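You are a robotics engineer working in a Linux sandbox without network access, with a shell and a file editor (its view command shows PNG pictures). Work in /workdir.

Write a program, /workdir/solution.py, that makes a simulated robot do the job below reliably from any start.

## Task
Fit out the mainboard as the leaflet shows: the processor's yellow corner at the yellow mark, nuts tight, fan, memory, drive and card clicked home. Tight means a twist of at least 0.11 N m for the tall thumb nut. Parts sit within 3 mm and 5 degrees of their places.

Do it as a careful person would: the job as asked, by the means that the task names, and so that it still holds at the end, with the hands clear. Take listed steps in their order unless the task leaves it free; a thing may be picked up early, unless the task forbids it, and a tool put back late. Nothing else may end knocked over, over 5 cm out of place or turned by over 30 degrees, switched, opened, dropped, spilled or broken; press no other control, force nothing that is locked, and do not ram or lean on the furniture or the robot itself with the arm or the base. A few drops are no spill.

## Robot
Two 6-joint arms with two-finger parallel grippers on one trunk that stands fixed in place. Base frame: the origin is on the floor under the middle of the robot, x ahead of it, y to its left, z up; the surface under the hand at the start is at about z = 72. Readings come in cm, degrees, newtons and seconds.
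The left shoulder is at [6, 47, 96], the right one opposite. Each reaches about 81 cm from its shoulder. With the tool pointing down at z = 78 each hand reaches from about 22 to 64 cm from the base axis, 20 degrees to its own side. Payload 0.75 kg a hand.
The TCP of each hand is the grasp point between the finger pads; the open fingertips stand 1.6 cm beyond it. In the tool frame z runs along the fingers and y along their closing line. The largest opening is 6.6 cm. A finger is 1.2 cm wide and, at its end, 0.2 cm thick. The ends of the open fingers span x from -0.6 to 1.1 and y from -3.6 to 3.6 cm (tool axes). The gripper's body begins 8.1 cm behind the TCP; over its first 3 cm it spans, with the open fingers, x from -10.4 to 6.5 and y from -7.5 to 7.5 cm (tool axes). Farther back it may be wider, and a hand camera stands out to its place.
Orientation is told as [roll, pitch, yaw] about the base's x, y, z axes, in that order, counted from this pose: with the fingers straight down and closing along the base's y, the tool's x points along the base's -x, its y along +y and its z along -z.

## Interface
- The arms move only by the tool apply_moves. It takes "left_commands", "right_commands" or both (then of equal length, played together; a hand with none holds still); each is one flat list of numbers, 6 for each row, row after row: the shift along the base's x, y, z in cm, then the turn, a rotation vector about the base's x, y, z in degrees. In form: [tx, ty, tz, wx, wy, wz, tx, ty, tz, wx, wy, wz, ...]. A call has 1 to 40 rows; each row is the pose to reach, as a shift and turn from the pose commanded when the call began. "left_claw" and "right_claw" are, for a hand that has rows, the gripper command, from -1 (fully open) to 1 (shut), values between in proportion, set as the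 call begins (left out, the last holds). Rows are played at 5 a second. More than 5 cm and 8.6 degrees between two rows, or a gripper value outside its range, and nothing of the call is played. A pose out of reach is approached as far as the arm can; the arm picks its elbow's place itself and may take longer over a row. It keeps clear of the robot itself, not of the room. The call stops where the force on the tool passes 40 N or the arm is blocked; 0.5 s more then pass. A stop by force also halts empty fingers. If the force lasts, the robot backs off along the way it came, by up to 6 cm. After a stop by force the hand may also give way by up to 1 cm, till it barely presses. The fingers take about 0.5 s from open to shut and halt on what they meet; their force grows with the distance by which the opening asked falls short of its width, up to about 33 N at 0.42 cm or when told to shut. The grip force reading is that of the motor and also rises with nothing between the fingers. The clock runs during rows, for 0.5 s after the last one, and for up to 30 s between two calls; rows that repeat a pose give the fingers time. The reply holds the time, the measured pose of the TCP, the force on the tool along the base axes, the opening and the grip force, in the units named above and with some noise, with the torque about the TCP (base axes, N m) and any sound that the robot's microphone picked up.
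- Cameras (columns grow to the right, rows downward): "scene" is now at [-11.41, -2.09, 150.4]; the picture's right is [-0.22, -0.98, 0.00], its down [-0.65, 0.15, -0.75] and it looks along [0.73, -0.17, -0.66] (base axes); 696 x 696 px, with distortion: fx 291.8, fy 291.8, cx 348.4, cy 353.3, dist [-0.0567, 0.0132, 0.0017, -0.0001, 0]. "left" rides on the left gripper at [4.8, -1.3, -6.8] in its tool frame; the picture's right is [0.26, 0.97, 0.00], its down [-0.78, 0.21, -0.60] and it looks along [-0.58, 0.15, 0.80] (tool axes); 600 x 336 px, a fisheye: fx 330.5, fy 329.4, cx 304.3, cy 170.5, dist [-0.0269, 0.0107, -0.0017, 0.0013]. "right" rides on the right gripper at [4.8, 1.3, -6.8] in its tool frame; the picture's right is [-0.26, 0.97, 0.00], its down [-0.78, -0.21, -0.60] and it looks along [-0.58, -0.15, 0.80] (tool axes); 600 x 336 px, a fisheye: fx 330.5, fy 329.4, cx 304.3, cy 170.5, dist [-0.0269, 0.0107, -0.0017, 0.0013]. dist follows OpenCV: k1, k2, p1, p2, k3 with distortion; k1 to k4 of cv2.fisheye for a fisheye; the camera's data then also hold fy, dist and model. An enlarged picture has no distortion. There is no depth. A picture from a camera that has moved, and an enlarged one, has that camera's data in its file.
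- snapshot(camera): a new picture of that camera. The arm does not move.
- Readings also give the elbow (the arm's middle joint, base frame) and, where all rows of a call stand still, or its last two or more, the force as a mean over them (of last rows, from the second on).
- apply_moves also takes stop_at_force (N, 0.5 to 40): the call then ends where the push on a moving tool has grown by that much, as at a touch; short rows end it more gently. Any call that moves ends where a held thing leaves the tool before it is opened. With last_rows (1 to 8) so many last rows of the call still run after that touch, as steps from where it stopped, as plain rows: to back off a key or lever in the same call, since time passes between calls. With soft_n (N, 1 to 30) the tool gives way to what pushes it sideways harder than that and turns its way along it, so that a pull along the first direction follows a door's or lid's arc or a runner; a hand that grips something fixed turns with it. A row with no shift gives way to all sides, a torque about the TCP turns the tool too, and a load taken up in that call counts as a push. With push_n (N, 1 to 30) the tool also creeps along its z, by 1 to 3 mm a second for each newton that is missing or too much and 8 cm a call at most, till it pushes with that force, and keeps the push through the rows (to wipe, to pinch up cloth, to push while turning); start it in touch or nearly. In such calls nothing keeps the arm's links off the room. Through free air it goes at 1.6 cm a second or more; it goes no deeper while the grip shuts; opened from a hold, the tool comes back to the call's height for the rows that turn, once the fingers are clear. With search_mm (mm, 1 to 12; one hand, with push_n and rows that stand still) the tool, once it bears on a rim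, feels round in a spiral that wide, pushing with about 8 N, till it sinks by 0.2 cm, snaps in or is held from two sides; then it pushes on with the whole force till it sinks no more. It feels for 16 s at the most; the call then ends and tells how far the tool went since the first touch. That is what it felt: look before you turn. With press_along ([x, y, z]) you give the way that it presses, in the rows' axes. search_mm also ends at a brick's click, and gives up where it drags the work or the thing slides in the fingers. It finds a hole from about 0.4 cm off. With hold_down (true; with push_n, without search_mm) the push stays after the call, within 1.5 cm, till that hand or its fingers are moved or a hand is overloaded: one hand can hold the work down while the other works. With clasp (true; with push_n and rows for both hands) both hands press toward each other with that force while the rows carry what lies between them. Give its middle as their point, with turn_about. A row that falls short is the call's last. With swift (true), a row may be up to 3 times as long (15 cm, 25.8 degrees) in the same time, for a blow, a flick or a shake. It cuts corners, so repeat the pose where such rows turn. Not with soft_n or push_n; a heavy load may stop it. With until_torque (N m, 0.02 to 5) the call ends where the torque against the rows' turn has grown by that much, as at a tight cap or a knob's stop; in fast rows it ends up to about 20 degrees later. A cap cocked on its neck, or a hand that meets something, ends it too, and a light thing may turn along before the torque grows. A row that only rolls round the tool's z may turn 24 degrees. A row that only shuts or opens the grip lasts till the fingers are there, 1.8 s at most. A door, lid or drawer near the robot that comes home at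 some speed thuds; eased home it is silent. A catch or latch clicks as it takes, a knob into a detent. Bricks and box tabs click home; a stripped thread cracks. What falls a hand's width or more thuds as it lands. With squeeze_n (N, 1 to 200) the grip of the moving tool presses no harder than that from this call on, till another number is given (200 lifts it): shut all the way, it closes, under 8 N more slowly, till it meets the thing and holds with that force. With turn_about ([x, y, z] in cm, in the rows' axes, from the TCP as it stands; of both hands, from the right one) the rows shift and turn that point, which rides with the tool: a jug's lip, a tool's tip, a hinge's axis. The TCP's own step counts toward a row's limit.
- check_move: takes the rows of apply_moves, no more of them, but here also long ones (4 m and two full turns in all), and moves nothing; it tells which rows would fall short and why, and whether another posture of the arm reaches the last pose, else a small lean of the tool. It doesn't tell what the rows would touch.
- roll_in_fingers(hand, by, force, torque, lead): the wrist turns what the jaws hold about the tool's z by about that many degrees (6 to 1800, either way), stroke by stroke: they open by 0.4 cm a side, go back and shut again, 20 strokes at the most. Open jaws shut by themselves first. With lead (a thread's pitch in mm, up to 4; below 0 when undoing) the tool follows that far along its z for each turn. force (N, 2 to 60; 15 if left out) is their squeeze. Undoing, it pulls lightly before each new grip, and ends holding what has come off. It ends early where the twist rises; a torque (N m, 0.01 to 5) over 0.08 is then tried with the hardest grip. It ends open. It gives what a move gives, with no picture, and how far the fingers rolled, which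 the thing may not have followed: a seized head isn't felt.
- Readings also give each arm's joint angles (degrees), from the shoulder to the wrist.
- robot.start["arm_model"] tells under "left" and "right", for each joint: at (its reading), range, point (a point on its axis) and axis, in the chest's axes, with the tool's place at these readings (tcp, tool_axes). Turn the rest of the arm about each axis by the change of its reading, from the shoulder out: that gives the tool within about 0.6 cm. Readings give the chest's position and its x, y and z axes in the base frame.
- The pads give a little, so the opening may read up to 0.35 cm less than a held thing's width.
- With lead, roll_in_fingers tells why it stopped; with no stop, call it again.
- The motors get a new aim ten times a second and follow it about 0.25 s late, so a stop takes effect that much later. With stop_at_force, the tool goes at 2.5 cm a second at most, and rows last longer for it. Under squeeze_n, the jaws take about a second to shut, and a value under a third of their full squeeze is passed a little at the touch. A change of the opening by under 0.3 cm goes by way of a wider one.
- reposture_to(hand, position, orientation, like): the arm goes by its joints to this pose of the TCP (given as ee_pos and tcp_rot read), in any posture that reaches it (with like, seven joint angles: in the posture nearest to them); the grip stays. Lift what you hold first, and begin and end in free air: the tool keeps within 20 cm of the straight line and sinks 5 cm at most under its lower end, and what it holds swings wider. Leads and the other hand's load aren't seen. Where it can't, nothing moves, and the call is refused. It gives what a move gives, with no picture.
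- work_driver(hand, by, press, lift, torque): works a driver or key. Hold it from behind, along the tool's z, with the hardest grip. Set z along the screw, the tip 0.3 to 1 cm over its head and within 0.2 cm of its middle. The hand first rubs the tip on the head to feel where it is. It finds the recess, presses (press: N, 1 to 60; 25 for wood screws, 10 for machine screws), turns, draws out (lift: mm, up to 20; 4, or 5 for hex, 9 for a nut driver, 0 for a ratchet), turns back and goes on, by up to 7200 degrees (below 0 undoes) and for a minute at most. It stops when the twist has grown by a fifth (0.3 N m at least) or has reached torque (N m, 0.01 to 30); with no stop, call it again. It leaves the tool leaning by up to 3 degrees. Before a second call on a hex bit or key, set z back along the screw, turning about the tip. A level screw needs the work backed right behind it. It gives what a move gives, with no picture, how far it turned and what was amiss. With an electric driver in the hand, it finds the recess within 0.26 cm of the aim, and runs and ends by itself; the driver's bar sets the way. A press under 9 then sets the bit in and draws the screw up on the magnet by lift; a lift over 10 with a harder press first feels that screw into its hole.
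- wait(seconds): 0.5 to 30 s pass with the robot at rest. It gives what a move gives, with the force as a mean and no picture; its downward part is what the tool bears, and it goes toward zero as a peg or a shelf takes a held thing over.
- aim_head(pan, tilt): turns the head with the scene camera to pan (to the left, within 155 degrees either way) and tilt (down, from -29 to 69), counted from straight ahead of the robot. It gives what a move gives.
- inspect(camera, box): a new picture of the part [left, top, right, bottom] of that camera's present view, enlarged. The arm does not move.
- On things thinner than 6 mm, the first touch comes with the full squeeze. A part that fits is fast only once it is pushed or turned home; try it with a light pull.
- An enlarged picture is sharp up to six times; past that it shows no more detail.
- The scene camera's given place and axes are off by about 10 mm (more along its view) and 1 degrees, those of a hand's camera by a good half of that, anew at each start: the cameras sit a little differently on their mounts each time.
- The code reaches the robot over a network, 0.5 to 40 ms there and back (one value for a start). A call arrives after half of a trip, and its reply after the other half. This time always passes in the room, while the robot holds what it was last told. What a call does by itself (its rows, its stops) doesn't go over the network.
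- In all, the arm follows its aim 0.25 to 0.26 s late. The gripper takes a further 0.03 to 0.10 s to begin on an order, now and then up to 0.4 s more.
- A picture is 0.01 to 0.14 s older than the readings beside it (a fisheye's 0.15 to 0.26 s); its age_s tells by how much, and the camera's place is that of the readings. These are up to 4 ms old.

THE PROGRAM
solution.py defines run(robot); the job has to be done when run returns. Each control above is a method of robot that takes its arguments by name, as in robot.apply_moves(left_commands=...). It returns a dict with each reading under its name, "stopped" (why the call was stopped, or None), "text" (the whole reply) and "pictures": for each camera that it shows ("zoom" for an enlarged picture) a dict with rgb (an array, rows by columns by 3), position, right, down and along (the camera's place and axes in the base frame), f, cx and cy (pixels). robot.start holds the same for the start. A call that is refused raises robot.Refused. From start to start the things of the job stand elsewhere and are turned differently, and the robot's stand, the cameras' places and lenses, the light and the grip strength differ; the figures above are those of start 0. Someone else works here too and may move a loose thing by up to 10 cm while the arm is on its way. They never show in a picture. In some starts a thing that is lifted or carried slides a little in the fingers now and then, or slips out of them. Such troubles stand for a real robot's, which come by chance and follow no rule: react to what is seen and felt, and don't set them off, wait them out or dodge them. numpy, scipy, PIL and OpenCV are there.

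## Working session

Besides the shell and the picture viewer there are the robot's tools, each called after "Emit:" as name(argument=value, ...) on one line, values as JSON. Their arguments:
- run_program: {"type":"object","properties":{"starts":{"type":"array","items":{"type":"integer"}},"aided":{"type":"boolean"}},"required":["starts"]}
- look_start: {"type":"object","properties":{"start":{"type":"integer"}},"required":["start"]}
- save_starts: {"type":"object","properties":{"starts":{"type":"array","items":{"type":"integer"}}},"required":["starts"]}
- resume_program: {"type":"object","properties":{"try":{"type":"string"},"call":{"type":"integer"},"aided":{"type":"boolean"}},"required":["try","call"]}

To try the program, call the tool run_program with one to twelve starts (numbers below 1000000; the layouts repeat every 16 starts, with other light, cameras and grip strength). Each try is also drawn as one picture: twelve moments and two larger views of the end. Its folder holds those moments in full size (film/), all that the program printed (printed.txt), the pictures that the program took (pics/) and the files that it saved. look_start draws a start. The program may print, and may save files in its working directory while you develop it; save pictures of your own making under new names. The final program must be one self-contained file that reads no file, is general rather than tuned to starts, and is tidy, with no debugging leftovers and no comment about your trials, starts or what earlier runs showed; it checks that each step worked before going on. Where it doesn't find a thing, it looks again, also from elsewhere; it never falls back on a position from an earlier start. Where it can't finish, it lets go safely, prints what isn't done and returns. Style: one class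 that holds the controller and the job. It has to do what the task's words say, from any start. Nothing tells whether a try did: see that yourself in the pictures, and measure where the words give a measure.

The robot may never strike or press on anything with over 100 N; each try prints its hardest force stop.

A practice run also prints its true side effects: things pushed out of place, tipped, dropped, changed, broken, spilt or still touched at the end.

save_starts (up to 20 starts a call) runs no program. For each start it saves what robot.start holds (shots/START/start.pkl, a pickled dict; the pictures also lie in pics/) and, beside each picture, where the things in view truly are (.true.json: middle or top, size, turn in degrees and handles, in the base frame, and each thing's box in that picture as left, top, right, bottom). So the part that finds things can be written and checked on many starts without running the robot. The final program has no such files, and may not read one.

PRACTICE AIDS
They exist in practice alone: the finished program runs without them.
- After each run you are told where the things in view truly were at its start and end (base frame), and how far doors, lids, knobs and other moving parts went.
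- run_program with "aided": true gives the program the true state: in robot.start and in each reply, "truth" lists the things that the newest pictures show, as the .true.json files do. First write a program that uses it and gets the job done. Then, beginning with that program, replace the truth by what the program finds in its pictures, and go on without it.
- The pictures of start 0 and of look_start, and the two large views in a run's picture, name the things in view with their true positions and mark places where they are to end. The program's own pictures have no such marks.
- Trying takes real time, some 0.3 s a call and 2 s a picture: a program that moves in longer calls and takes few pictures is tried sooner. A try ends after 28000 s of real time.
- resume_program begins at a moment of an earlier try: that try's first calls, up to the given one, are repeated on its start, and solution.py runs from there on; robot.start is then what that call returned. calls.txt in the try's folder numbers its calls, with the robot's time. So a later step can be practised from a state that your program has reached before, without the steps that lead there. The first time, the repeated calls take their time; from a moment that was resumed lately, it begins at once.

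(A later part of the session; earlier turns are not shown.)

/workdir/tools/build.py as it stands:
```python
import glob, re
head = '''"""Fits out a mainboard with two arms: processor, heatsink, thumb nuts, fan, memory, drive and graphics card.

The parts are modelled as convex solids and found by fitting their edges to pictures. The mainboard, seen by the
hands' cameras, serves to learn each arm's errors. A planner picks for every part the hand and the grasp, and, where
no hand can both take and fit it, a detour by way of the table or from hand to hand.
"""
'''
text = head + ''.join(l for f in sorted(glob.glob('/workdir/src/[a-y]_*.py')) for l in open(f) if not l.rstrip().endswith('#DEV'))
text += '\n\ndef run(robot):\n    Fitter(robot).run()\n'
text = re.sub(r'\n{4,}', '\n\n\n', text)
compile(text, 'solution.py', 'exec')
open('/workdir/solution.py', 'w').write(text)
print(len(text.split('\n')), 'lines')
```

```bash
cd /workdir; python tools/build.py; for d in runs/055*; do echo == $d; awk '/checkpoint (stick|drive|card|fan)/{p=1} p' $d/log.txt | grep -v "    follow\|learn\|took over\|search\|check " | cut -c1-190; done
```

```text
1913 lines
== runs/055_start103
[20 57s] checkpoint card
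[20 57s] PLAN card leeway 0 right 10.7 pitch -15 0 skew 0.0 True [(1.55, np.int64(15), np.float64(-1.6))]
[23 69s] sight card False [(0.71, 0.12), (0.73, 0.13)] [ 0.24  0.17  0.2  -0.72 -0.18 -0.29]
[25 73s] sight card False [(0.81, 0.16), (0.8, 0.16)] [ 0.08 -0.11 -0.02  0.45 -0.34  0.08]
[30 83s] at grasp [-0.01  0.   -0.08  0.15 -0.02  0.22]
[31 87s] gap 2.65 33.0
[31 87s] MISHAP the fingers missed the card
[39 96s] board again 0.7792999366598494 [ 0.   -0.   -0.    0.    0.    0.03]
[39 96s] PLAN card leeway 0 right 9.5 pitch 10 0 skew 0.0 True [(1.55, np.int64(10), np.float64(-1.6))]
[41 107s] sight card False [(0.79, 0.16), (0.59, 0.13)] [ 0.28  0.08  0.19 -1.03 -0.03 -0.63]
[43 112s] sight card False [(0.85, 0.16), (0.86, 0.16)] [ 0.04  0.04  0.01 -0.18 -0.18  0.12]
[48 121s] at grasp [ 0.02 -0.06  0.08 -0.09 -0.07 -0.06]
[49 122s] gap 6.17 32.7
[51 124s] sight card True [(0.83, 0.11), (0.83, 0.11)] [ 0.    0.06  0.    0.1  -0.02 -0.17]
[53 130s] sight card False [(0.73, 0.12), (0.73, 0.12)] [0.14 0.02 0.   0.1  0.3  0.41]
[55 135s] sight card True [(0.74, 0.25), (0.74, 0.28)] [-0.44  0.17  0.3   0.84 -0.05 -0.09]
[57 138s] sight card True [(0.77, 0.29), (0.77, 0.28)] [ 0.04 -0.12 -0.13 -0.16  0.2  -0.16]
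[59 141s] sight card True [(0.81, 0.28), (0.81, 0.29)] [ 0.18 -0.03 -0.14 -0.53 -0.46  0.33]
[60 144s] at grasp [-0.05  0.07 -0.03  0.11 -0.07  0.02]
[61 145s] gap 1.5 33.2
[65 156s] sight card True [(0.73, 0.14), (0.73, 0.15)] [ 0.04  0.   -0.03  0.04  0.14 -0.14]
[67 162s] sight card True [(0.73, 0.09), (0.74, 0.09)] [ 0.02 -0.09  0.    0.29 -0.36 -0.14]
[69 165s] sight card True [(0.71, 0.07), (0.71, 0.07)] [-0.01 -0.04  0.07  0.45  0.16 -0.13]
[72 171s] settled [ 0.04  0.07 -0.    0.13 -0.02  0.09]
[72 171s] checkpoint lined
[73 173s] apply_moves ['heard: snap']
[73 173s] HEARD card True
[73 173s] down 1 [ 0.08  0.23 -0.04  0.31  0.14  0.14] [2.0, -4.2, 5.4]
[73 173s] sits [-0.08 -0.23  0.04 -0.31 -0.14 -0.14]
[75 173s] TRUTH [([32.8, 0.5, 78.9], -90.0)] [([29.9, -26.5, 75.0], -180.0), ([34.9, -26.5, 75.0], -180.0)]
[80 178s] LET GO [([32.8, 0.5, 78.9], -90.0)] [([29.9, -26.5, 75.0], -180.0), ([34.9, -26.5, 75.0], -180.0)]
[84 185s] wall 16:29:59
== runs/055_start106
[20 59s] checkpoint stick
[20 59s] PLAN stick leeway 0 right 0.8 pitch 5 0 skew 0.0 True []
[23 68s] sight stick True [(0.7, 0.35), (0.69, 0.33)] [ 0.03  0.22 -0.17  0.4  -1.78  0.01]
[25 72s] sight stick False [(0.82, 0.37), (0.82, 0.37)] [ 0.02 -0.05  0.06 -0.53  0.19 -0.13]
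[26 74s] at grasp [-0.   -0.01 -0.02  0.04 -0.1   0.1 ]
[27 75s] gap 0.57 32.9
[29 78s] sight stick True [(0.79, 0.3), (0.79, 0.3)] [-0.02  0.06 -0.01  0.15 -0.03  0.02]
[31 83s] sight stick True [(0.74, 0.08), (0.74, 0.08)] [-0.01  0.01 -0.    0.06 -0.04 -0.1 ]
[33 86s] sight stick True [(0.71, 0.1), (0.72, 0.09)] [ 0.    0.15  0.01  2.55 -0.02 -0.23]
[34 88s] settled [ 0.05  0.02 -0.12 -0.09  0.05 -0.23]
[34 88s] checkpoint lined
[35 90s] down 1 [-0.11 -0.19 -0.32 -0.5   0.38 -0.05] [-14.3, -13.6, 5.3]
[36 92s] apply_moves ['heard: snap']
[36 92s] HEARD stick True
[36 92s] down 8 [ 0.07  0.02 -0.01  0.04  0.07 -0.07] [4.3, 4.3, 16.7]
[36 92s] sits [ 0.04  0.17  0.01  0.46 -0.44  0.12]
[38 92s] TRUTH [([51.5, -38.5, 74.0], 32.0)] [([34.9, -26.5, 75.0], 180.0), ([46.9, -9.7, 77.2], -90.0)]
[40 94s] apply_moves ['heard: pop']
[40 94s] HEARD stick False
[43 97s] LET GO [([51.5, -38.5, 74.0], 32.0)] [([34.9, -26.5, 75.0], 180.0), ([46.9, -9.7, 77.2], -90.0)]
[44 97s] sight stick True [(0.72, 0.1), (0.69, 0.1)] [-0.04 -0.24  0.03 -6.6   0.55  0.08]
[44 97s] PLAN stick leeway 0 right 1.2 pitch 5 0 skew 0.0 True []
[46 100s] sight stick True [(0.65, 0.18), (0.75, 0.19)] [-0.02 -0.08 -0.   -0.72  0.2  -0.3 ]
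[46 100s] sits [-0.02 -0.16  0.03 -6.81  0.28 -0.17]
[48 103s] sight stick True [(0.82, 0.18), (0.82, 0.17)] [ 0.02  0.18 -0.02  2.5  -0.19  0.11]
[51 110s] at grasp [ 0.06 -0.04 -0.05 -0.02  0.    0.12]
[52 111s] apply_moves ['heard: snap']
[52 111s] HEARD stick True
[52 111s] gap 0.57 32.8
[53 113s] apply_moves ['heard: pop']
[54 113s] sight stick True [(0.73, 0.08), (0.73, 0.08)] [ 0.06 -0.   -0.02  0.23 -0.29 -0.05]
[56 116s] sight stick True [(0.73, 0.08), (0.73, 0.08)] [ 0.   -0.02  0.   -0.32 -0.02 -0.01]
[58 119s] sight stick True [(0.71, 0.08), (0.72, 0.08)] [ 0.    0.02 -0.    0.4  -0.03 -0.08]
[62 127s] settled [ 0.03  0.08 -0.1   0.06 -0.11  0.11]
[62 127s] checkpoint lined
[63 129s] down 1 [-0.08 -0.06 -0.11 -0.13  0.15  0.05] [3.0, 4.3, 6.5]
[63 129s] sits [ 0.05  0.09  0.11  0.13 -0.15 -0.05]
[65 129s] TRUTH [([51.5, -38.5, 74.0], 32.0)] [([34.9, -26.5, 75.0], 180.0), ([46.9, -9.8, 77.3], -90.0)]
[66 130s] apply_moves ['heard: snap']
[70 133s] LET GO [([51.5, -38.5, 74.0], 32.0)] [([34.9, -26.5, 75.0], 180.0), ([46.9, -9.8, 77.2], -90.0)]
[70 133s] checkpoint stick
[70 133s] PLAN stick leeway 0 right 1.3 pitch -5 0 skew 0.0 True []
[73 144s] sight stick False [(0.82, 0.21), (0.8, 0.2)] [-0.17  0.24 -0.01  0.41 -2.23  0.19]
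[75 146s] sight stick False [(0.82, 0.3), (0.82, 0.3)] [ 0.06 -0.01 -0.1  -0.36  0.76 -0.12]
[76 149s] at grasp [ 0.11  0.04 -0.09  0.19 -0.02 -0.04]
[77 150s] gap 0.57 32.6
[79 152s] sight stick False [(0.77, 0.27), (0.77, 0.27)] [ 0.03 -0.02  0.04 -0.1  -0.36 -0.11]
[81 158s] sight stick True [(0.8, 0.31), (0.79, 0.28)] [-0.01 -0.04  0.   -0.92  0.06 -0.01]
[83 161s] sight stick False [(0.81, 0.25), (0.81, 0.25)] [ 0.01  0.02 -0.    0.38 -0.04 -0.08]
[88 172s] settled [ 0.04  0.02  0.19  0.06 -0.12  0.02]
[88 172s] checkpoint lined
[89 173s] apply_moves ['heard: snap']
[89 173s] HEARD stick True
[89 173s] down 1 [-0.04 -0.1  -0.   -0.32  0.23  0.03] [5.4, 6.4, 8.0]
[89 173s] sits [ 0.04  0.1   0.    0.32 -0.23 -0.03]
[91 173s] TRUTH [([51.5, -38.5, 74.0], 32.0)] [([46.9, -12.2, 77.2], -90.0), ([46.9, -9.8, 77.2], -90.0)]
[92 175s] down 1 [ 0.05  0.59 -0.03  0.63 -0.43  0.62] [-16.5, -19.3, 6.6]
[97 180s] LET GO [([51.5, -38.5, 74.0], 32.0)] [([46.9, -12.2, 77.2], -90.0), ([46.9, -9.8, 77.2], -90.0)]
[101 187s] wall 16:30:22
== runs/055_start43
[20 68s] checkpoint card
[20 68s] PLAN card leeway 0 right 9.6 pitch -10 0 skew 0.0 True [(1.55, np.int64(20), np.float64(-1.6))]
[23 79s] sight card False [(0.7, 0.16), (0.7, 0.16)] [ 0.27  0.3  -0.16 -3.95  0.52 -3.64]
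[25 83s] sight card False [(0.76, 0.19), (0.76, 0.2)] [-0.02 -0.02 -0.04  0.14 -0.13  0.15]
[26 86s] at grasp [-0.01 -0.   -0.03  0.14 -0.1   0.  ]
[27 87s] gap 6.14 33.1
[29 89s] sight card False [(0.78, 0.22), (0.78, 0.22)] [ 0.04 -0.01 -0.06  0.   -1.18 -0.24]
[30 91s] apply_moves ['stopped in row 5 (right hand): the held thing left the tool; the commanded pose is now the measured one']
[31 92s] MISHAP stopped in row 5 (right hand): the held thing left the tool; the commanded pose is now the measured one
[38 98s] board again 0.8063124740028034 [ 0.04 -0.   -0.    0.    0.    0.02]
[38 98s] found [ -1.39 -32.75   2.11] [ -93.61  -12.15 -140.5 ]
[38 98s] PLAN card leeway 0 right 13.4 pitch -20 0 skew 0.0 True [(1.55, np.int64(15), np.float64(-1.6))]
[40 114s] sight card False [(0.64, 0.16), (0.64, 0.15)] [-0.07 -0.09 -0.05  0.57 -0.75  0.4 ]
[42 118s] sight card False [(0.66, 0.12), (0.66, 0.12)] [ 0.03 -0.06  0.06  0.36  0.13  0.39]
[43 121s] at grasp [-0.03 -0.05 -0.02 -0.33  0.09  0.26]
[44 122s] gap 6.12 33.1
[46 124s] sight card False [(0.74, 0.17), (0.74, 0.17)] [ 0.07 -0.1  -0.03 -0.02 -0.89  0.39]
[48 130s] sight card False [(0.58, 0.11), (0.58, 0.11)] [-0.11 -0.07  0.03 -0.66 -0.28 -0.16]
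[50 135s] sight card True [(0.71, 0.24), (0.71, 0.25)] [-0.17  0.06  0.38  1.06  0.5  -0.21]
[52 138s] sight card True [(0.75, 0.31), (0.74, 0.31)] [-0.04 -0.12 -0.01 -0.18  0.39 -0.13]
[54 141s] sight card True [(0.79, 0.37), (0.79, 0.37)] [ 0.2  -0.01 -0.3  -0.89 -0.49  0.1 ]
[55 144s] at grasp [ 0.03  0.11  0.1  -0.17 -0.04  0.28]
[56 145s] gap 1.48 33.3
[60 153s] sight card True [(0.74, 0.23), (0.74, 0.23)] [-0.16 -0.13 -0.05  0.06 -0.19  0.25]
[62 158s] sight card True [(0.75, 0.12), (0.75, 0.12)] [ 0.08  0.38 -0.15  4.47 -0.94 -0.14]
[64 161s] sight card True [(0.37, 0.04), (0.39, 0.05)] [ -0.17  -2.11  -0.86 -16.11   2.63   4.07]
[71 177s] settled [ 1.11 -1.02  1.78 -1.68 -1.49  0.17]
[71 177s] checkpoint lined
[72 179s] down 1 [ 0.24 -0.44 -1.16  0.16  0.29  0.25] [-1.4, 2.8, 0.2]
[73 181s] down 8 [ 0.59 -0.87  1.41 -2.16 -1.39  0.05] [-3.3, 2.8, -2.5]
[74 184s] down 15 [ 0.37 -0.52  0.47 -0.89 -0.69  0.1 ] [-8.4, 8.3, 11.9]
[75 186s] down 22 [ 0.25 -0.33  0.03 -0.48 -0.31 -0.06] [14.6, -14.7, 23.4]
[77 186s] TRUTH [([42.1, -1.6, 78.8], -93.0)] [([39.9, -31.5, 75.0], 180.0), ([44.9, -31.5, 75.0], 180.0)]
[77 186s] MISHAP the card doesn't go home
[82 197s] down 1 [ 0.42 -0.12  0.52 -0.46 -1.03  0.4 ] [2.3, -1.4, 3.1]
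[87 202s] LET GO [([42.9, 21.5, 74.8], -63.0)] [([39.9, -31.5, 75.0], 180.0), ([44.9, -31.5, 75.0], 180.0)]
[87 202s] PLAN card leeway 0 left 2.5 pitch 20 0 skew 0.0 True []
[89 204s] sight card False [(0.24, 0.01), (0.3, 0.01)] [-0.4  -0.46 -1.37 -1.04  2.45 -2.02]
[89 204s] MISHAP the card isn't where it was
[95 210s] board again 0.8064067185689509 [ 0.04 -0.   -0.    0.    0.    0.02]
[95 210s] found [-10.26  36.99   1.65] [-116.59    3.33  133.77]
[95 210s] found [-4.04 30.5   3.62] [ 24.45 -88.87  15.74]
[95 210s] PLAN card leeway 0 left 9.8 pitch 10 -1.6 skew 0.0 True [(1.55, np.int64(10), 0)]
[97 233s] sight card False [(0.66, 0.2), (0.67, 0.2)] [ 0.22 -0.07  0.01  1.06  1.98  0.98]
[99 237s] sight card False [(0.72, 0.18), (0.72, 0.19)] [-0.03  0.    0.08 -0.57 -0.23  0.36]
[102 244s] at grasp [ 0.04 -0.02  0.02 -0.04 -0.09 -0.05]
[103 245s] gap 6.14 33.1
[105 247s] sight card False [(0.77, 0.18), (0.77, 0.21)] [-0.06  0.05 -0.   -0.12  0.31  0.47]
[107 252s] sight card False [(0.66, 0.1), (0.66, 0.1)] [ 0.04 -0.07 -0.03  0.15  0.13 -0.6 ]
[109 257s] sight card True [(0.79, 0.19), (0.84, 0.38)] [ 0.54  0.01 -0.92 -5.41 -0.93 -3.24]
[111 260s] sight card True [(0.84, 0.35), (0.84, 0.39)] [-0.6   0.1   0.71  5.25  0.67  3.36]
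[113 263s] sight card False [(0.94, 0.36), (0.89, 0.25)] [-0.16  0.03  0.37  0.98 -0.23  0.74]
[114 266s] at grasp [-0.14  0.05  0.07  0.01 -0.08  0.2 ]
[115 267s] gap 1.49 32.7
[119 277s] sight card True [(0.89, 0.23), (0.89, 0.23)] [-0.02 -0.07 -0.12 -1.53  1.19  0.38]
[121 282s] sight card True [(0.83, 0.18), (0.84, 0.18)] [ 0.01 -0.06 -0.05 -0.8  -0.21  0.13]
[123 286s] sight card True [(0.42, 0.03), (0.46, 0.07)] [ 0.04 -0.07  0.03 -0.31  0.8  -0.16]
[124 289s] settled [-0.08 -0.   -0.02 -0.1   0.06  0.12]
[124 289s] checkpoint lined
[125 291s] down 1 [-0.04  0.1  -0.38 -0.01  0.12 -0.12] [2.7, 0.1, 13.7]
[126 293s] down 8 [ 0.05  0.1  -0.26 -0.1   0.02  0.06] [-0.8, -1.2, 17.4]
[127 306s] apply_moves ['the right tool went since the first touch: [-0.46, -0.43, -0.44]', 'heard: snap', 'stopped in row 3 (right hand): it sank and bears again, or is held from two sides;
[127 306s] HEARD card True
[129 309s] down 15 [ 0.02  0.01  0.    0.19  0.07 -0.07] [-4.9, -4.6, 9.3]
[129 309s] sits [-0.43 -0.52 -0.17  0.59 -1.3   0.53]
[131 309s] TRUTH [([42.9, -4.5, 78.9], -90.0)] [([39.9, -31.5, 75.0], 180.0), ([44.9, -31.5, 75.0], 180.0)]
[136 314s] LET GO [([42.8, -4.5, 78.9], -90.0)] [([39.9, -31.5, 75.0], 180.0), ([44.9, -31.5, 75.0], 180.0)]
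[140 321s] wall 16:34:38
== runs/055_start57
[20 60s] checkpoint card
[20 60s] PLAN card leeway 0 right 10.6 pitch -10 0 skew 0.0 True [(1.55, np.int64(20), np.float64(-1.6))]
[23 72s] sight card False [(0.74, 0.16), (0.74, 0.16)] [  6.81  -1.23   0.76 -10.37  -0.69 178.19]
[23 72s] PLAN card leeway 0 right 12.0 pitch -25 1.6 skew 0.0 True [(1.55, np.int64(15), 0)]
[25 82s] sight card True [(0.69, 0.18), (0.76, 0.17)] [-0.25 -1.1  -0.47 -0.17  0.33 -0.2 ]
[27 87s] sight card True [(0.59, 0.14), (0.58, 0.13)] [ 0.09  0.02  0.16 -1.35  0.36  0.45]
[28 89s] at grasp [-0.06 -0.09 -0.11  0.02 -0.01 -0.05]
[29 91s] gap 6.13 25.7
[31 93s] sight card False [(0.76, 0.17), (0.76, 0.17)] [ 0.    0.22 -0.23  0.65 -0.57 -0.16]
[33 102s] sight card True [(0.66, 0.11), (0.66, 0.11)] [-0.07 -0.04 -0.03  0.35  0.2  -0.19]
[35 108s] sight card True [(0.84, 0.21), (0.84, 0.21)] [-0.06 -0.02  0.11  0.35  0.13 -0.02]
[37 111s] sight card True [(0.81, 0.25), (0.81, 0.25)] [-0.02  0.01 -0.05 -0.34  0.28 -0.39]
[39 114s] sight card True [(0.86, 0.29), (0.87, 0.29)] [ 0.1  -0.09 -0.16 -0.04 -0.49  0.45]
[42 122s] at grasp [-0.04  0.01  0.17 -0.21 -0.15 -0.21]
[43 122s] gap 1.52 26.0
[47 129s] sight card True [(0.79, 0.22), (0.79, 0.21)] [ 0.01 -0.02 -0.01 -0.39  0.36 -0.28]
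[49 134s] sight card True [(0.86, 0.16), (0.86, 0.16)] [-0.    0.22 -0.33  1.37 -0.11 -0.1 ]
[51 137s] sight card True [(0.78, 0.15), (0.78, 0.15)] [ 0.1  -0.02  0.03 -0.13 -0.99  0.04]
[56 147s] settled [-0.02 -0.07 -0.08 -0.1   0.15  0.12]
[56 147s] checkpoint lined
[57 149s] down 1 [-0.15 -0.16  0.   -0.16  0.15 -0.11] [-3.5, 7.6, 2.8]
[57 149s] MISHAP the card doesn't go home
[62 154s] sight card True [(0.86, 0.17), (0.86, 0.17)] [-0.14  0.09 -0.09  0.77  1.25 -0.1 ]
[64 157s] sight card True [(0.78, 0.14), (0.73, 0.13)] [-0.    0.01  0.    0.24  0.02 -0.03]
[67 163s] settled [ 0.08 -0.02 -0.01  0.16 -0.07 -0.02]
[67 163s] checkpoint lined
[68 165s] down 1 [-0.    0.04  0.06  0.19  0.11  0.  ] [-4.0, 9.0, 1.5]
[68 165s] sits [-0.03 -0.01  0.24 -0.19 -0.11 -0.  ]
[73 170s] LET GO [([32.8, -9.5, 79.0], -90.0)] [([29.9, -36.5, 75.0], 180.0), ([34.9, -36.5, 75.0], 180.0)]
[74 170s] sight card True [(0.85, 0.26), (0.85, 0.26)] [ 0.06 -0.12  0.18  0.15 -0.39 -0.05]
[74 170s] PLAN card leeway 0 right 0.4 pitch 0 0 skew 0.0 True []
[77 183s] sight card True [(0.69, 0.22), (0.69, 0.22)] [-0.06  0.06 -0.14 -1.15  0.56 -0.07]
[77 183s] sits [-0.01 -0.03  0.07 -1.28  0.09 -0.04]
[79 186s] sight card True [(0.64, 0.2), (0.64, 0.2)] [-0.07  0.05  0.01  0.81  0.6   0.01]
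[80 190s] at grasp [ 0.1   0.09  0.06  0.28 -0.16 -0.21]
[81 191s] gap 1.55 26.8
[83 193s] sight card True [(0.69, 0.14), (0.69, 0.14)] [ 0.1  -0.11  0.06  0.48 -1.15 -0.11]
[85 196s] sight card True [(0.69, 0.15), (0.7, 0.15)] [-0.04  0.14 -0.05 -0.74  0.38 -0.08]
[87 199s] sight card True [(0.7, 0.14), (0.7, 0.14)] [ 0.02 -0.13  0.04  0.71 -0.18  0.09]
[88 202s] settled [-0.02  0.08 -0.02 -0.04  0.07  0.1 ]
[88 202s] checkpoint lined
[89 204s] down 1 [-0.01 -0.05 -0.11 -0.14  0.02  0.02] [1.6, 0.7, 3.7]
[90 206s] apply_moves ['heard: snap']
[90 206s] HEARD card True
[90 206s] down 8 [-0.06 -0.03  0.   -0.2   0.16  0.03] [3.5, 4.5, 15.6]
[90 206s] sits [ 0.08  0.01 -0.    0.34 -0.18 -0.05]
[92 206s] TRUTH [([32.8, -9.5, 78.9], -90.0)] [([29.9, -36.5, 75.0], 180.0), ([34.9, -36.5, 75.0], 180.0)]
[97 210s] LET GO [([32.8, -9.5, 78.9], -90.0)] [([29.9, -36.5, 75.0], 180.0), ([34.9, -36.5, 75.0], 180.0)]
[101 217s] wall 16:31:00
```

```bash
cd /workdir; ls; wc -l src/*.py; cat src/g_handle.py
```

```text
dev
pics
runs
shots
solution.py
src
src_bak_0630
src_bak_0720
src_bak_0740
src_bak_0850
src_bak_1315
src_bak_1500
start0
tools
view
    74 src/a_geo.py
   129 src/b_solids.py
   143 src/c_models.py
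   294 src/d_vision.py
    62 src/e_arm.py
    83 src/e_parts.py
   506 src/f_class.py
   654 src/g_handle.py
  1945 total

    # ------------------------------------------------------------ planning

    def reach_cost(self, hand, T):
        """What it costs to work at tool poses and just above them: more where the arm has failed, infinite out of reach."""
        room = np.minimum(self.joints(hand, T)[1], self.joints(hand, shifted(T, 4 * Z))[1])
        failures = sum(np.exp(-((T - bad) ** 2 @ [8, 8, 8, .05]).sum(-1)) for bad in hand.shunned)
        return np.where((room > 3) & (T[..., 2, 2] < -0.5), (12 / room.clip(3)) ** 2 + 5 * failures, np.inf)

    def grasp_cost(self, hand, T):
        """The same for poses over the table, where the fingers should close along a level line."""
        slope, lean = T[..., 2, 1], 1 + T[..., 2, 2]
        return self.reach_cost(hand, T) + np.where(np.abs(slope) < 0.55, 15 * slope ** 2 + lean, np.inf)

    def crowding(self, T, gap, but):
        """What it costs that the gripper is near other things at T; infinite where it would touch them beyond its leeway."""
        clear = self.clearance(place(shifted(T, 0.4 * Z), gripper_points(gap)), but) + self.leeway
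        return 0.25 / clear if clear > 0.15 else np.inf

    def ways(self, hand, thing, at, skew=0):
        """For each grasp of a thing at a pose: its least cost, and the thing's like pose and the skew that go with it."""
        kind = thing.kind
        choices = [(T, angle) for T in at @ kind.turns for angle in np.unique(np.linspace(-skew, skew, 5))]
        tools = np.array([T @ pose(turn=angle * Z) for T, angle in choices]) @ np.array([g.pose for g in kind.grasps])[:, None]
        costs = self.grasp_cost(hand, tools) + [abs(angle) / 3 for _, angle in choices]
        best = np.zeros(len(costs), int)
        for g, row in enumerate(costs):
            for best[g] in np.argsort(row)[:np.isfinite(row).sum()]:
                row[best[g]] += self.crowding(tools[g, best[g]], kind.grasps[g].gap, thing)
                if np.isfinite(row[best[g]]):
                    break
        return Record(cost=costs[np.arange(len(costs)), best] + [g.cost for g in kind.grasps], choice=[choices[k] for k in best])

    def free_spots(self, thing, turn, period, support):
        """Poses on the blue board or the pedestal where a thing so turned has room, the handiest for both arms first."""
        kind, heights = thing.kind, height_map(self.standing(thing))
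        spots = place(self.kit_pose, [(*PEDESTAL, 0)] + [(x, y, 0) for x in range(-13, 10) for y in range(-30, 31)])[:, :2]
        middle = height_at(heights, spots[:, None] + square(support, support))
        level = middle.max(1)
        firm = (middle.min(1) > level - 0.01) & ((np.abs(level - KIT_TOP) < 0.05) | (np.arange(len(spots)) == 0))
        shoulders = np.array([place(self.base, hand.arm.shoulder)[:2] for hand in self.hands])
        order = np.argsort(np.linalg.norm(spots[:, None] - shoulders, axis=2).max(1))
        yaws = np.array([pose(turn=yaw * Z) for yaw in np.arange(0, period, 15)])
        poses = np.array([pose((*spots[k], level[k])) for k in order if firm[k]])[:, None] @ yaws
        low, high = (pick(place(pose(turn=turn), kind.form.corners), 0) for pick in (np.min, np.max))
        foot = np.array([(x, y, 0, 1) for x in np.linspace(-1, 1, 12) for y in np.linspace(-1, 1, 12)])
        foot[:, :2] *= (high - low)[:2] / 2 + 1
        under = height_at(heights, np.einsum('syij,fj->syfi', poses[..., :2, :], foot)).max(-1)
        poses = poses[under < poses[..., 2, 3] + 0.01][:200000 // (len(kind.turns) * len(kind.grasps))]
        return poses @ pose(-np.r_[(low + high)[:2] / 2, low[2]], turn)

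    def by_way_of_the_table(self, thing, take, give, limit):
        """The best move that sets a thing down where it can be taken up in a better way, if it costs less than limit."""
        kind = thing.kind
        rests = [(0 * Z, 360 / len(kind.turns), 0.7)] * kind.stands
        rests += [(turn, 360, 2.2) for turn in kind.lying if thing.pose[2, 2] < 0.5]
        spots = np.array([spot for rest in rests for spot in self.free_spots(thing, *rest)])
        if not len(spots):
            return None
        tools = (spots[:, None] @ kind.turns)[:, :, None] @ np.array([grasp.pose for grasp in kind.grasps])
        there = np.stack([self.grasp_cost(hand, tools) for hand in self.hands], 1)
        ease = 0.7 * np.array([grasp.cost for grasp in kind.grasps])
        legs = [(there + np.array([way.cost - less for way in ways])[:, None]).reshape(len(spots), -1)
                for ways, less in ((take, ease), (give, 0))]
        total = legs[0].min(1) + legs[1].min(1) + DETOUR
        for k in np.argsort(total)[:min(300, (total < limit).sum())]:
            picks = [np.unravel_index(leg[k].argmin(), there.shape[1:]) for leg in legs]
            if np.isfinite(sum(self.crowding(tools[k, t, g], kind.grasps[g].gap, thing) for _, t, g in picks)):
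                h, t, g = picks[0]
                return Record(cost=total[k], h=h, g=g, to=spots[k] @ kind.turns[t], last=False, passes=[])

    def meeting(self, grasps):
        """Where the left and the right hand can both hold a thing with these grasps: its pose and the cost."""
        axes = np.array([grasp.pose[:3, 2] for grasp in grasps])
        down, across = unit(axes[0] + axes[1]), unit(axes[0] - axes[1])
        upright = inv(pose(grasps[0].pose[:3, 3], np.c_[np.cross(across, down), -across, -down]))
        poses = np.array([self.base @ pose((x, y, TABLE + 19), yaw * Z) @ pose(turn=-lean * Y) @ upright
                          for x in (28, 33, 38) for y in (-8, 0, 8) for yaw in (-25, 0, 25) for lean in (0, 15)])
        costs = sum(self.reach_cost(hand, poses @ grasp.pose) + self.reach_cost(hand, poses @ grasp.pose @ pose(-8 * Z))
                    for hand, grasp in zip(self.hands, grasps)) / 2
        return poses[costs.argmin()], costs.min()

    def passing(self, h, firsts, take, seconds, give, limit):
        """How hand h best passes a thing to the other, given the grasps of both and their costs; None if not under limit."""
        jaws = {width: shape(gripper(width), 9) for width in {grasp.width for grasp in firsts + seconds}}
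        total, best = np.add.outer(take, give) + DETOUR + 2, None
        for first, second in zip(*np.unravel_index(np.argsort(total, None), total.shape)):
            if not total[first, second] < limit:
                break
            pair = firsts[first], seconds[second]
            if abs(pair[0].pose[:3, 2] @ pair[1].pose[:3, 2]) < 0.35 and all(
                    apart(jaws[a.width], a.pose, place(b.pose @ pose(-back * Z), gripper_points(size))) > 0.4
                    for a, b in (pair, pair[::-1]) for size, back in ((b.width, 0), (b.gap, 0), (b.gap, 1.5))):
                meeting, cost = self.meeting(pair[::1 - 2 * h])
                if total[first, second] + cost < limit:
                    limit = total[first, second] + cost - 0.5
                    best = Record(cost=limit + 0.5, first=first, second=second, passes=[(meeting, pair[1])])
        return best

    def from_hand_to_hand(self, kind, h, take, give, limit):
        """The best move in which hand h passes a thing to the other, if it costs less than limit."""
        way = self.passing(h, kind.grasps, take[h].cost, kind.grasps, give[1 - h].cost, limit)
        return way and Record(cost=way.cost, h=h, g=way.first, to=give[1 - h].choice[way.second][0], last=True, passes=way.passes)

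    def there_and_back(self, kind, h, take, give, limit):
        """The best move in which the other hand holds a thing while hand h takes it anew, if it costs less than limit."""
        best = None
        for loan in kind.loans:
            there = self.passing(h, kind.grasps, take[h].cost, [loan], [loan.cost], limit - DETOUR)
            back = there and self.passing(1 - h, [loan], [0], kind.grasps, give[h].cost, limit - there.cost)
            if back:
                limit = there.cost + back.cost
                best = Record(cost=limit, h=h, g=there.first, to=give[h].choice[back.second][0], last=True,
                              passes=there.passes + back.passes)
        return best

    def plan(self, thing, goal):
        """The next move of a thing: straight to its goal, by way of the table, or from hand to hand."""
        kind = thing.kind
        take = [self.ways(hand, thing, thing.pose, kind.skew) for hand in self.hands]
        give = [self.ways(hand, thing, goal) for hand in self.hands]
        cost = np.array([a.cost + b.cost for a, b in zip(take, give)]) - [grasp.cost for grasp in kind.grasps]
        h, g = np.unravel_index(cost.argmin(), cost.shape)
        move = Record(cost=cost[h, g], h=h, g=g, to=give[h].choice[g][0], last=True, passes=[])
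        if move.cost > DETOUR:
            move = self.by_way_of_the_table(thing, take, give, move.cost) or move
        for way, worth in ((self.from_hand_to_hand, 3 * DETOUR), (self.there_and_back, 8 * DETOUR)):
            for h in (0, 1):
                move = move.cost > worth and way(kind, h, take, give, move.cost) or move
        move.thing, move.hand, move.grasp = thing, self.hands[move.h], kind.grasps[move.g]
        thing.pose, move.skew = take[move.h].choice[move.g]
        return move

    # ------------------------------------------------------------ taking and putting

    def sight(self, hand, thing, shift, turn, margin=None):
        """Looks at a thing and corrects its pose, which is known to about so many cm and degrees unless it was disturbed.

        A lying thing that is seen as a whole may also turn out to lie the other way round."""
        corners = place(self.pose_of(thing), thing.kind.skin)
        view = self.look(hand, margin and (corners[:, None] + margin * np.r_[np.eye(3), -np.eye(3)]).reshape(-1, 3))
        prior, holder, tool = self.pose_of(thing), self.holder(thing), self.tool(hand)
        flips = [pose(thing.form.centre, 180 * axis) @ pose(-thing.form.centre) for axis in (X, Y, Z)]
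        finds = []
        for guess in [prior] + [prior @ flip for flip in flips if not holder and not margin and prior[2, 2] < 0.8]:
            if holder is hand:
                covs = [spread_about(place(tool, TIP), guess, tool, [a, .05, a], [1, b, 1]) for a, b in ((shift, turn), (.6, 12))]
            else:
                covs = [spread_about(corners.mean(0), guess, np.eye(4), a, b) for a, b in ((shift, turn), (.5 + shift, 8))]
            finds.append(judge(view, thing.form, guess, *covs, self.bench + self.in_the_way(view, thing)))
        found = max(finds, key=lambda f: f.score * (1.25 if f is finds[0] else f.support > 0.95 * finds[0].support))
        self.say('sight', thing.kind.name, view.placed, found.rival, step_to(found.pose, prior))  #DEV
        self.show(view, thing, found.pose, prior)  #DEV
        if found.support < (0.3 if holder else 0.4):
            thing.missed.append(corners.mean(0))
            raise RuntimeError(f"the {thing.kind.name} isn't where it was")
        if holder:
            thing.grip = inv(self.tool(holder)) @ found.pose
        else:
            thing.pose = found.pose
        return step_to(found.pose @ pose(thing.form.centre), prior @ pose(thing.form.centre))

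    def set_gap(self, hand, gap, squeeze=200):
        hand.gap = gap
        self.command([(hand, [hand.row])], squeeze_n=squeeze)

    def set_load(self, hand, thing):
        hand.held = thing
        hand.lag[LOAD], hand.lag_doubt[LOAD], hand.lag_doubt[:, LOAD] = 0, 0, 0
        if thing:
            hand.lag[LOAD], hand.lag_doubt[LOAD, LOAD] = thing.kind.weight, (0.5 * thing.kind.weight) ** 2

    def grips(self, hand):
        return 0.8 * hand.grasp.width - 0.15 < self.reply[hand.side + '_finger_gap'] < hand.grasp.width + 0.4

    def over(self, thing, tool, more):
        """The tool's pose, drawn back till the fingertips clear a thing by so much."""
        up = approach(tool)[:, 2]
        near = place(self.pose_of(thing), thing.kind.skin) - place(tool, TIP)
        return shifted(tool, up * ((near @ up)[np.abs(near @ approach(tool)[:, 0]) < 3].max(initial=0) + more))

    def close_on(self, hand, thing, grasp, skew=0):
        """Brings the open fingers down round a thing, looking on the way, and shuts them."""
        def target():
            return self.pose_of(thing) @ pose(turn=skew * Z) @ grasp.pose

        self.come_down(hand, self.over(thing, target(), 0.6), TIP, (.3, .3, 1))
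        self.sight(hand, thing, .15, 1, 2)
        within = .2, min(.2, (grasp.gap - grasp.width) / 4), min(.25, thing.form.high[:, 2].max() / 3)
        miss = self.come_down(hand, target(), TIP, within)
        self.say('at grasp', step_to(target(), self.tool(hand)))  #DEV
        if miss < 3:
            self.set_gap(hand, 0)
        self.say('gap', self.reply[hand.side + '_finger_gap'], self.reply[hand.side + '_grip_force'])  #DEV
        if hand.gap or not self.grips(hand):
            hand.shunned.append(target())
            raise RuntimeError(('the fingers missed the ' if miss < 3 else "the fingers don't get round the ") + thing.kind.name)
        tip = pose(TIP)
        free = step_to(inv(self.tool(hand)) @ target() @ tip, tip) * [1, 0, 1, 0, 1, 0]
        return nudge(tip, free) @ inv(grasp.pose @ tip)

    def pick(self, move, goal):
        """Takes up a thing, unless a closer look shows it at its goal already, or calls for a new plan."""
        hand, thing = move.hand, move.thing
        hand.grasp, hand.gap = move.grasp, OPEN if move.skew else move.grasp.gap
        self.travel(hand, self.over(thing, thing.pose @ pose(turn=move.skew * Z) @ move.grasp.pose, 2.6))
        level = np.abs(thing.pose[2, :3]).max() > 0.9995
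        change = self.sight(hand, thing, .5, (1, 1, 2) if level else 4)
        if self.sits(thing, goal) and not thing.kind.clicks:
            thing.done, thing.pose = True, goal
        if thing.done or np.linalg.norm(change[:3]) > 1.5 or np.linalg.norm(change[3:]) > 6:
            return
        thing.grip = self.close_on(hand, thing, move.grasp, move.skew)
        hand.source, thing.pose = self.tool(hand) @ thing.grip, None
        self.set_load(hand, thing)
        self.slide(hand, shifted(self.tool(hand), 2.5 * Z))
        self.sight(hand, thing, .1, 1, 2)
        thing.turned, thing.at_most, thing.idle, thing.twists = 0, 0, [], []
        if place(thing.grip @ move.grasp.pose, TIP)[2] > TIP[2] + 0.55:
            self.say('SHALLOW', place(thing.grip @ move.grasp.pose, TIP) - TIP)  #DEV
            self.put_back(hand)

    def hand_over(self, move):
        """Passes the held thing to the other hand, in free air."""
        giver, taker, thing = move.hand, self.other(move.hand), move.thing
< truncated lines 252-409 >
...el."""
        free, held = ([0, 2, 3, 4], 4) if level else ([3, 4], 2)
        q, path = hand.q.copy(), []
        for q[5] in np.linspace(q[5], angle, int(abs(angle - q[5]) / (10 if level else 24)) + 2):
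            for _ in range(2):
                T, steps = self.tool(hand, q), jacobian(hand.arm, q)
                slopes = np.r_[(lever(T[:3, :3] @ PINCH) @ steps)[:3], [0.03 * np.cross(T[:3, 1], Z) @ steps[3:]]][:held, free]
                miss = np.r_[centre - place(T, PINCH), -0.03 * T[2, 1] / DEG][:held]
                q[free] += slopes.T @ np.linalg.solve(slopes @ slopes.T + 2e-4 * np.eye(held), miss)
            path.append(q.copy())
        moving = np.isin(np.arange(6), [*free, 5])
        rows = [np.where(moving, row, hand.row) for row in self.lead_rows(hand, path, False)[0]]
        if self.command([(hand, rows[:1] * 2 * (hand.gap > 0) + rows[hand.gap == 0:-3])], swift=True):
            raise RuntimeError('the hand was stopped')

    def keep_centre(self, stance, axes):
        """Brings the fingers back round a nut if they have strayed from it along the given axes."""
        hand = stance.hand
        astray = stance.centre - place(self.tool(hand), PINCH)
        if np.linalg.norm(astray * axes) > 0.35:
            self.set_gap(hand, NUT_GAP)
            self.come_down(hand, shifted(self.tool(hand), astray), PINCH, (.2, .2, .25))

    def feel_centre(self, stance):
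        """Takes a nut's centre to be between where it was seen and where the fingers that are shut on it have gone."""
        tool = self.tool(stance.hand)
        if not 1.25 < self.reply[stance.hand.side + '_finger_gap'] < 2.15:
            raise RuntimeError('the fingers slid off the nut')
        across = unit(tool[:3, 1] * [1, 1, 0])
        felt = across * ((place(tool, PINCH) - stance.centre) @ across)
        stance.centre = stance.centre + 0.6 * felt + 0.2 * (stance.seen - stance.centre)

    def take_stance(self, thing):
        """Brings open fingers round a nut, ready for strokes of whichever span suits best."""
        spans = (161, 60, 40, 28) if thing.at_most < RUNS_FREE - 200 else (SHORT,)
        stance = min((self.stance(thing, span) for span in spans), key=lambda stance: stance.cost)
        if np.isinf(stance.cost):
            raise RuntimeError('no hand can turn the nut')
        hand = self.move.hand = stance.hand
        hand.gap, hand.grasp = NUT_GAP, Record(gap=NUT_GAP)
        stance.centre = stance.seen = place(stance.pose, PINCH)
        rolls = np.linspace(SHORT - stance.span, stance.span - SHORT, 57)
        roll = min(rolls, key=lambda roll: abs((stance.pose @ pose(turn=roll * Z))[2, 1]) + abs(roll) / 2000)
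        start = stance.pose @ pose(PINCH, roll * Z) @ pose(-PINCH)
        self.travel(hand, shifted(start, 2.5 * Z))
        self.look(hand, stance.centre + [(x, y, -3) for x, y in square(5, 5)])
        self.come_down(hand, start, PINCH, (.2, .2, .25))
        stance.level, stance.flat, stance.middle = True, hand.q[5], hand.q[5] - hand.arm.sense * roll
        return stance

    def stroke(self, thing, stance, half):
        """Turns a nut by twice so many degrees, counts how far a free one has followed, and gives the twist at the end.

        Short strokes are level and firm, and the first ones bear down. In long ones the fingers tilt, so they hold lightly."""
        hand, level = stance.hand, half < SHORT
        hand.gap, middle = NUT_GAP, stance.flat if level else stance.middle
        if level != stance.level:
            self.swivel(hand, stance.centre, stance.flat, stance.level)
        stance.level = level
        self.keep_centre(stance, Z)
        self.swivel(hand, stance.centre, middle - hand.arm.sense * half, level)
        astray = stance.centre - place(self.tool(hand), PINCH)  #DEV
        self.keep_centre(stance, X + Y + Z)
        self.set_gap(hand, 0, 200 if level else 12)
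        self.feel_centre(stance)
        before, sunk = self.tool(hand), place(self.tool(hand), PINCH)[2] - 0.15
        thing.at_most += 2 * half
        self.swivel(hand, np.r_[stance.centre[:2], sunk] if thing.turned < IS_STARTED else stance.centre,
                    middle + hand.arm.sense * half, level)
        more = np.angle(complex(*before[:2, 1]) / complex(*self.tool(hand)[:2, 1]) / np.exp(2j * half * DEG), deg=True)
        thing.turned, thing.at_most = thing.turned + 2 * half + more, thing.at_most + more
        self.doubt_board(0.03)
        torque = -self.read_tool(hand.side)[:3, 2] @ self.reply[hand.side + '_wrist_torque']
        twist = (torque - ROLL_FRICTION) / np.cos(stance.lean * DEG)
        self.say('stroke', round(2 * half), round(thing.turned), 'twist', round(twist, 3), 'astray', astray, place(self.tool(hand), PINCH) - stance.centre, stance.centre - stance.seen, 'tilt', round(self.tool(hand)[2, 1] / DEG), self.reply[hand.side + '_finger_gap'], self.reply[hand.side + '_grip_force'], self.nut_truth(thing))  #DEV
        self.feel_centre(stance)
        return twist

    def turn_nut(self, thing, goal):
        """Starts a nut and spins it down as far as it surely runs free, then turns it firmly till the count reaches a goal.

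        The fingers slip on a tight nut. Where no such twist is felt when the nut should be down, they go on for a while."""
        stance = self.take_stance(thing)
        for _ in range(30):
            half = min(stance.span, (RUNS_FREE - thing.at_most) / 2)
            if half <= SHORT and thing.turned >= goal + 400 * (goal == IS_DOWN and self.twist_felt(thing) < TIGHT):
                return True
            twist = self.stroke(thing, stance, half if half > SHORT and thing.turned > IS_STARTED else SHORT - 1)
            if stance.level:
                (thing.twists if thing.at_most > RUNS_FREE + 2 * SHORT else thing.idle).append(twist)
        return False

    def twist_felt(self, thing):
        """The greatest twist that a nut was felt to take, beyond what was felt while it ran free, and not by the last strokes."""
        return max(thing.twists[:-3]) - np.median(thing.idle) if thing.twists[:-3] else 0

    def leave_nut(self, thing):
        hand = self.move.hand
        self.set_gap(hand, NUT_GAP)
        self.doubt_board(0.1)
        self.slide(hand, shifted(self.tool(hand), max(thing.pose[2, 3] + 5.2 - place(self.tool(hand), TIP)[2], 0.5) * Z))

    def check_nut(self, thing):
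        """Makes sure that a nut is still on its stud, and as far down as was counted."""
        seat, hand = thing.pose, self.move.hand
        thing.done, thing.pose = False, shifted(seat, SCREW_TRAVEL * max(1 - thing.turned / RUNS_FREE, 0) * Z)
        self.travel(hand, self.vantage(hand, place(seat, 2 * Z), 14))
        self.sight(hand, thing, .25, 1, 2)
        off = (thing.pose - seat)[:3, 3]
        self.say('nut is at', off, thing.turned)  #DEV
        if np.hypot(*off[:2]) > 0.4:
            raise RuntimeError('the nut is off its stud')
        thing.done, thing.pose = True, seat
        if thing.turned > IS_DOWN and off[2] > 0.18:
            thing.turned = thing.at_most = RUNS_FREE * max(1 - off[2] / SCREW_TRAVEL, 0)

    def screw_down(self, thing, goal=0):
        """Runs a nut down, and on to a goal. It looks at the nut after a mishap, and if the twist is in doubt."""
        if getattr(self, 'no_screw', 0): return  #DEV
        for _ in range(10):
            try:
                finished = self.turn_nut(thing, goal)
                self.leave_nut(thing)
            except Exception as mishap:
                print(f'Turning a nut: {mishap}')
                self.say('MISHAP', mishap if isinstance(mishap, RuntimeError) else traceback.format_exc())  #DEV
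                self.take_over(self.move.hand)
                self.leave_nut(thing)
                self.check_nut(thing)
                continue
            self.say('screw', round(thing.turned), round(thing.at_most), np.round(thing.idle, 2), np.round(thing.twists, 2))  #DEV
            if finished and goal == IS_DOWN:
                print(f'The twist on a nut reads {self.twist_felt(thing):.2f} N m.')
                if self.twist_felt(thing) < TIGHT:
                    self.check_nut(thing)
                    finished = thing.turned > IS_DOWN
            if finished:
                thing.tight = goal == IS_DOWN
                return
        raise RuntimeError("the nut can't be turned")

    def tighten(self, nuts):
        """Tightens the nuts crosswise, once all are run down, and in two rounds, since one nut may ease another."""
        def order(thing):
            x, y = thing.pose[:2, 3] - SOCKET
            return x * y < 0, x

        try:
            for goal in (IS_SNUG, IS_DOWN):
                for thing in sorted(nuts, key=order):
                    self.move.thing = thing
                    self.screw_down(thing, goal)
        except Exception as mishap:
            print(f'Tightening the nuts: {mishap}')
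            self.say('MISHAP', mishap if isinstance(mishap, RuntimeError) else traceback.format_exc())  #DEV
            self.insist(self.recover, False)

    # ------------------------------------------------------------ the job

    def insist(self, step, *arguments):
        """Takes a step, and takes it once more if it fails."""
        try:
            step(*arguments)
        except Exception as mishap:
            print(f'Trying again: {mishap}')
            self.say('AGAIN', mishap if isinstance(mishap, RuntimeError) else traceback.format_exc())  #DEV
            step(*arguments)

    def recover(self, patient):
        """Gets the hands clear after a mishap. Unless it is patient with a thing that is still held, it looks round anew."""
        for hand in self.hands:
            self.take_over(hand)
            if hand.held and not self.grips(hand):
                hand.held.near = np.r_[self.pose_of(hand.held)[:2, 3], KIT_TOP]
                self.set_load(hand, None)
            if hand.gap == 0 and not hand.held:
                self.set_gap(hand, hand.grasp.gap)
            if self.clearance(place(self.tool(hand), self.body(hand))) < 1.5:
                self.slide(hand, self.raised(hand, self.tool(hand), 2.5))
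        holder = next((hand for hand in self.hands if hand.held), None)
        if holder and not patient:
            self.put_back(holder)
        if not (holder and patient):
            self.park(*self.hands)
            self.look_round()

    def advance(self, kind, goal):
        """Makes the next move that brings a part of this kind to its place.

        Where no grasp is free, the tapered fingers get leeway to ease in between the part and its neighbours."""
        if not any(hand.held for hand in self.hands):
            loose = [thing for thing in self.things if thing.kind is kind and not thing.done]
            loose = [thing for thing in loose if self.occupies(thing, goal)] or loose
            for self.leeway in (0, 0.2, 0.4, 0.6, 0.9):
                self.move = min((self.plan(thing, goal) for thing in loose), key=lambda move: move.cost)
                if np.isfinite(self.move.cost):
                    break
            self.say('PLAN', kind.name, 'leeway', self.leeway, self.move.hand.side, round(self.move.cost, 1), 'pitch', self.move.grasp.pitch, self.move.grasp.shift, 'skew', self.move.skew, self.move.last, [(g.width, g.pitch, g.shift) for _, g in self.move.passes])  #DEV
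            if np.isinf(self.move.cost):
                raise RuntimeError(f'no hand can get at the {kind.name}')
            self.pick(self.move, goal)
        while self.move.hand.held and self.move.passes:
            self.hand_over(self.move)
        if self.move.hand.held:
            self.put(self.move.hand, self.move)

    def install(self, kind, goal):
        """Brings a part of this kind to its place, trying again after mishaps."""
        mishaps, troubled, self.move, self.left.shunned, self.right.shunned = 0, False, None, [], []
        for _ in range(40):
            try:
                if troubled:
                    self.recover(mishaps % 3 > 0)
                else:
                    self.advance(kind, goal)
                    if self.move.thing.done and kind.screws:
                        checkpoint(self, 'screw')  #DEV
                        self.move.thing.pose = shifted(goal, -SCREW_TRAVEL * Z)
                        self.screw_down(self.move.thing)
                troubled = False
                if self.move and self.move.thing.done:
                    return
            except Exception as mishap:
                mishaps, troubled = mishaps + 1, True
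                print(f'Fitting the {kind.name}: {mishap}')
                self.say('MISHAP', mishap if isinstance(mishap, RuntimeError) else traceback.format_exc()); assert mishaps < 8 and self.reply['time_s'] < getattr(self, 'cap', 1700)  #DEV
        raise RuntimeError(f"the {kind.name} can't be fitted")

    def prepare(self):
        for hand in self.hands:
            self.take_over(hand)
        self.command([(hand, self.sweep(hand, hand.q, self.joints(hand, self.parking(hand))[0])) for hand in self.hands])
        self.survey(self.find_board())
        for hand in self.hands[::-1]:
            self.calibrate(hand)

    def fit_out(self):
        """Fills the places in the leaflet's order, and again where a part has come undone."""
        for _ in range(len(self.things) + 8):
            empty = [(kind, goal) for kind in self.kinds for goal in kind.places
                     if kind.name in getattr(self, 'only', [kind.name])  #DEV
                     if not any(thing.done and thing.kind is kind and self.occupies(thing, goal) for thing in self.things)]
            slack = [thing for thing in self.things if thing.kind.screws and not thing.tight]
            if slack and all(thing.done for thing in slack) and not any(kind.screws for kind, _ in empty):
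                checkpoint(self, 'tighten')  #DEV
                self.tighten(slack)
            elif empty:
                checkpoint(self, empty[0][0].name)  #DEV
                self.install(*empty[0])

    def withdraw(self):
        """Sets down whatever is still held, and takes both hands away."""
        for hand in self.hands:
            try:
                if hand.held:
                    self.take_over(hand)
                    self.put_back(hand)
                self.set_gap(hand, max(hand.gap, hand.grasp.gap if hand.grasp else OPEN))
                self.park(hand)
            except Exception as mishap:
                print(f'Withdrawing the {hand.side} hand: {mishap}')

    def run(self):
        try:
            self.insist(self.prepare)
            self.fit_out()
        except Exception as failure:
            print(f'Giving up: {failure}')
            self.say(traceback.format_exc())  #DEV
        self.withdraw()
        missing = [thing.kind.name for thing in self.things if not thing.done or thing.kind.screws and not thing.tight]
        print('Not fitted: ' + ', '.join(missing) if missing else 'All parts are fitted.')
```

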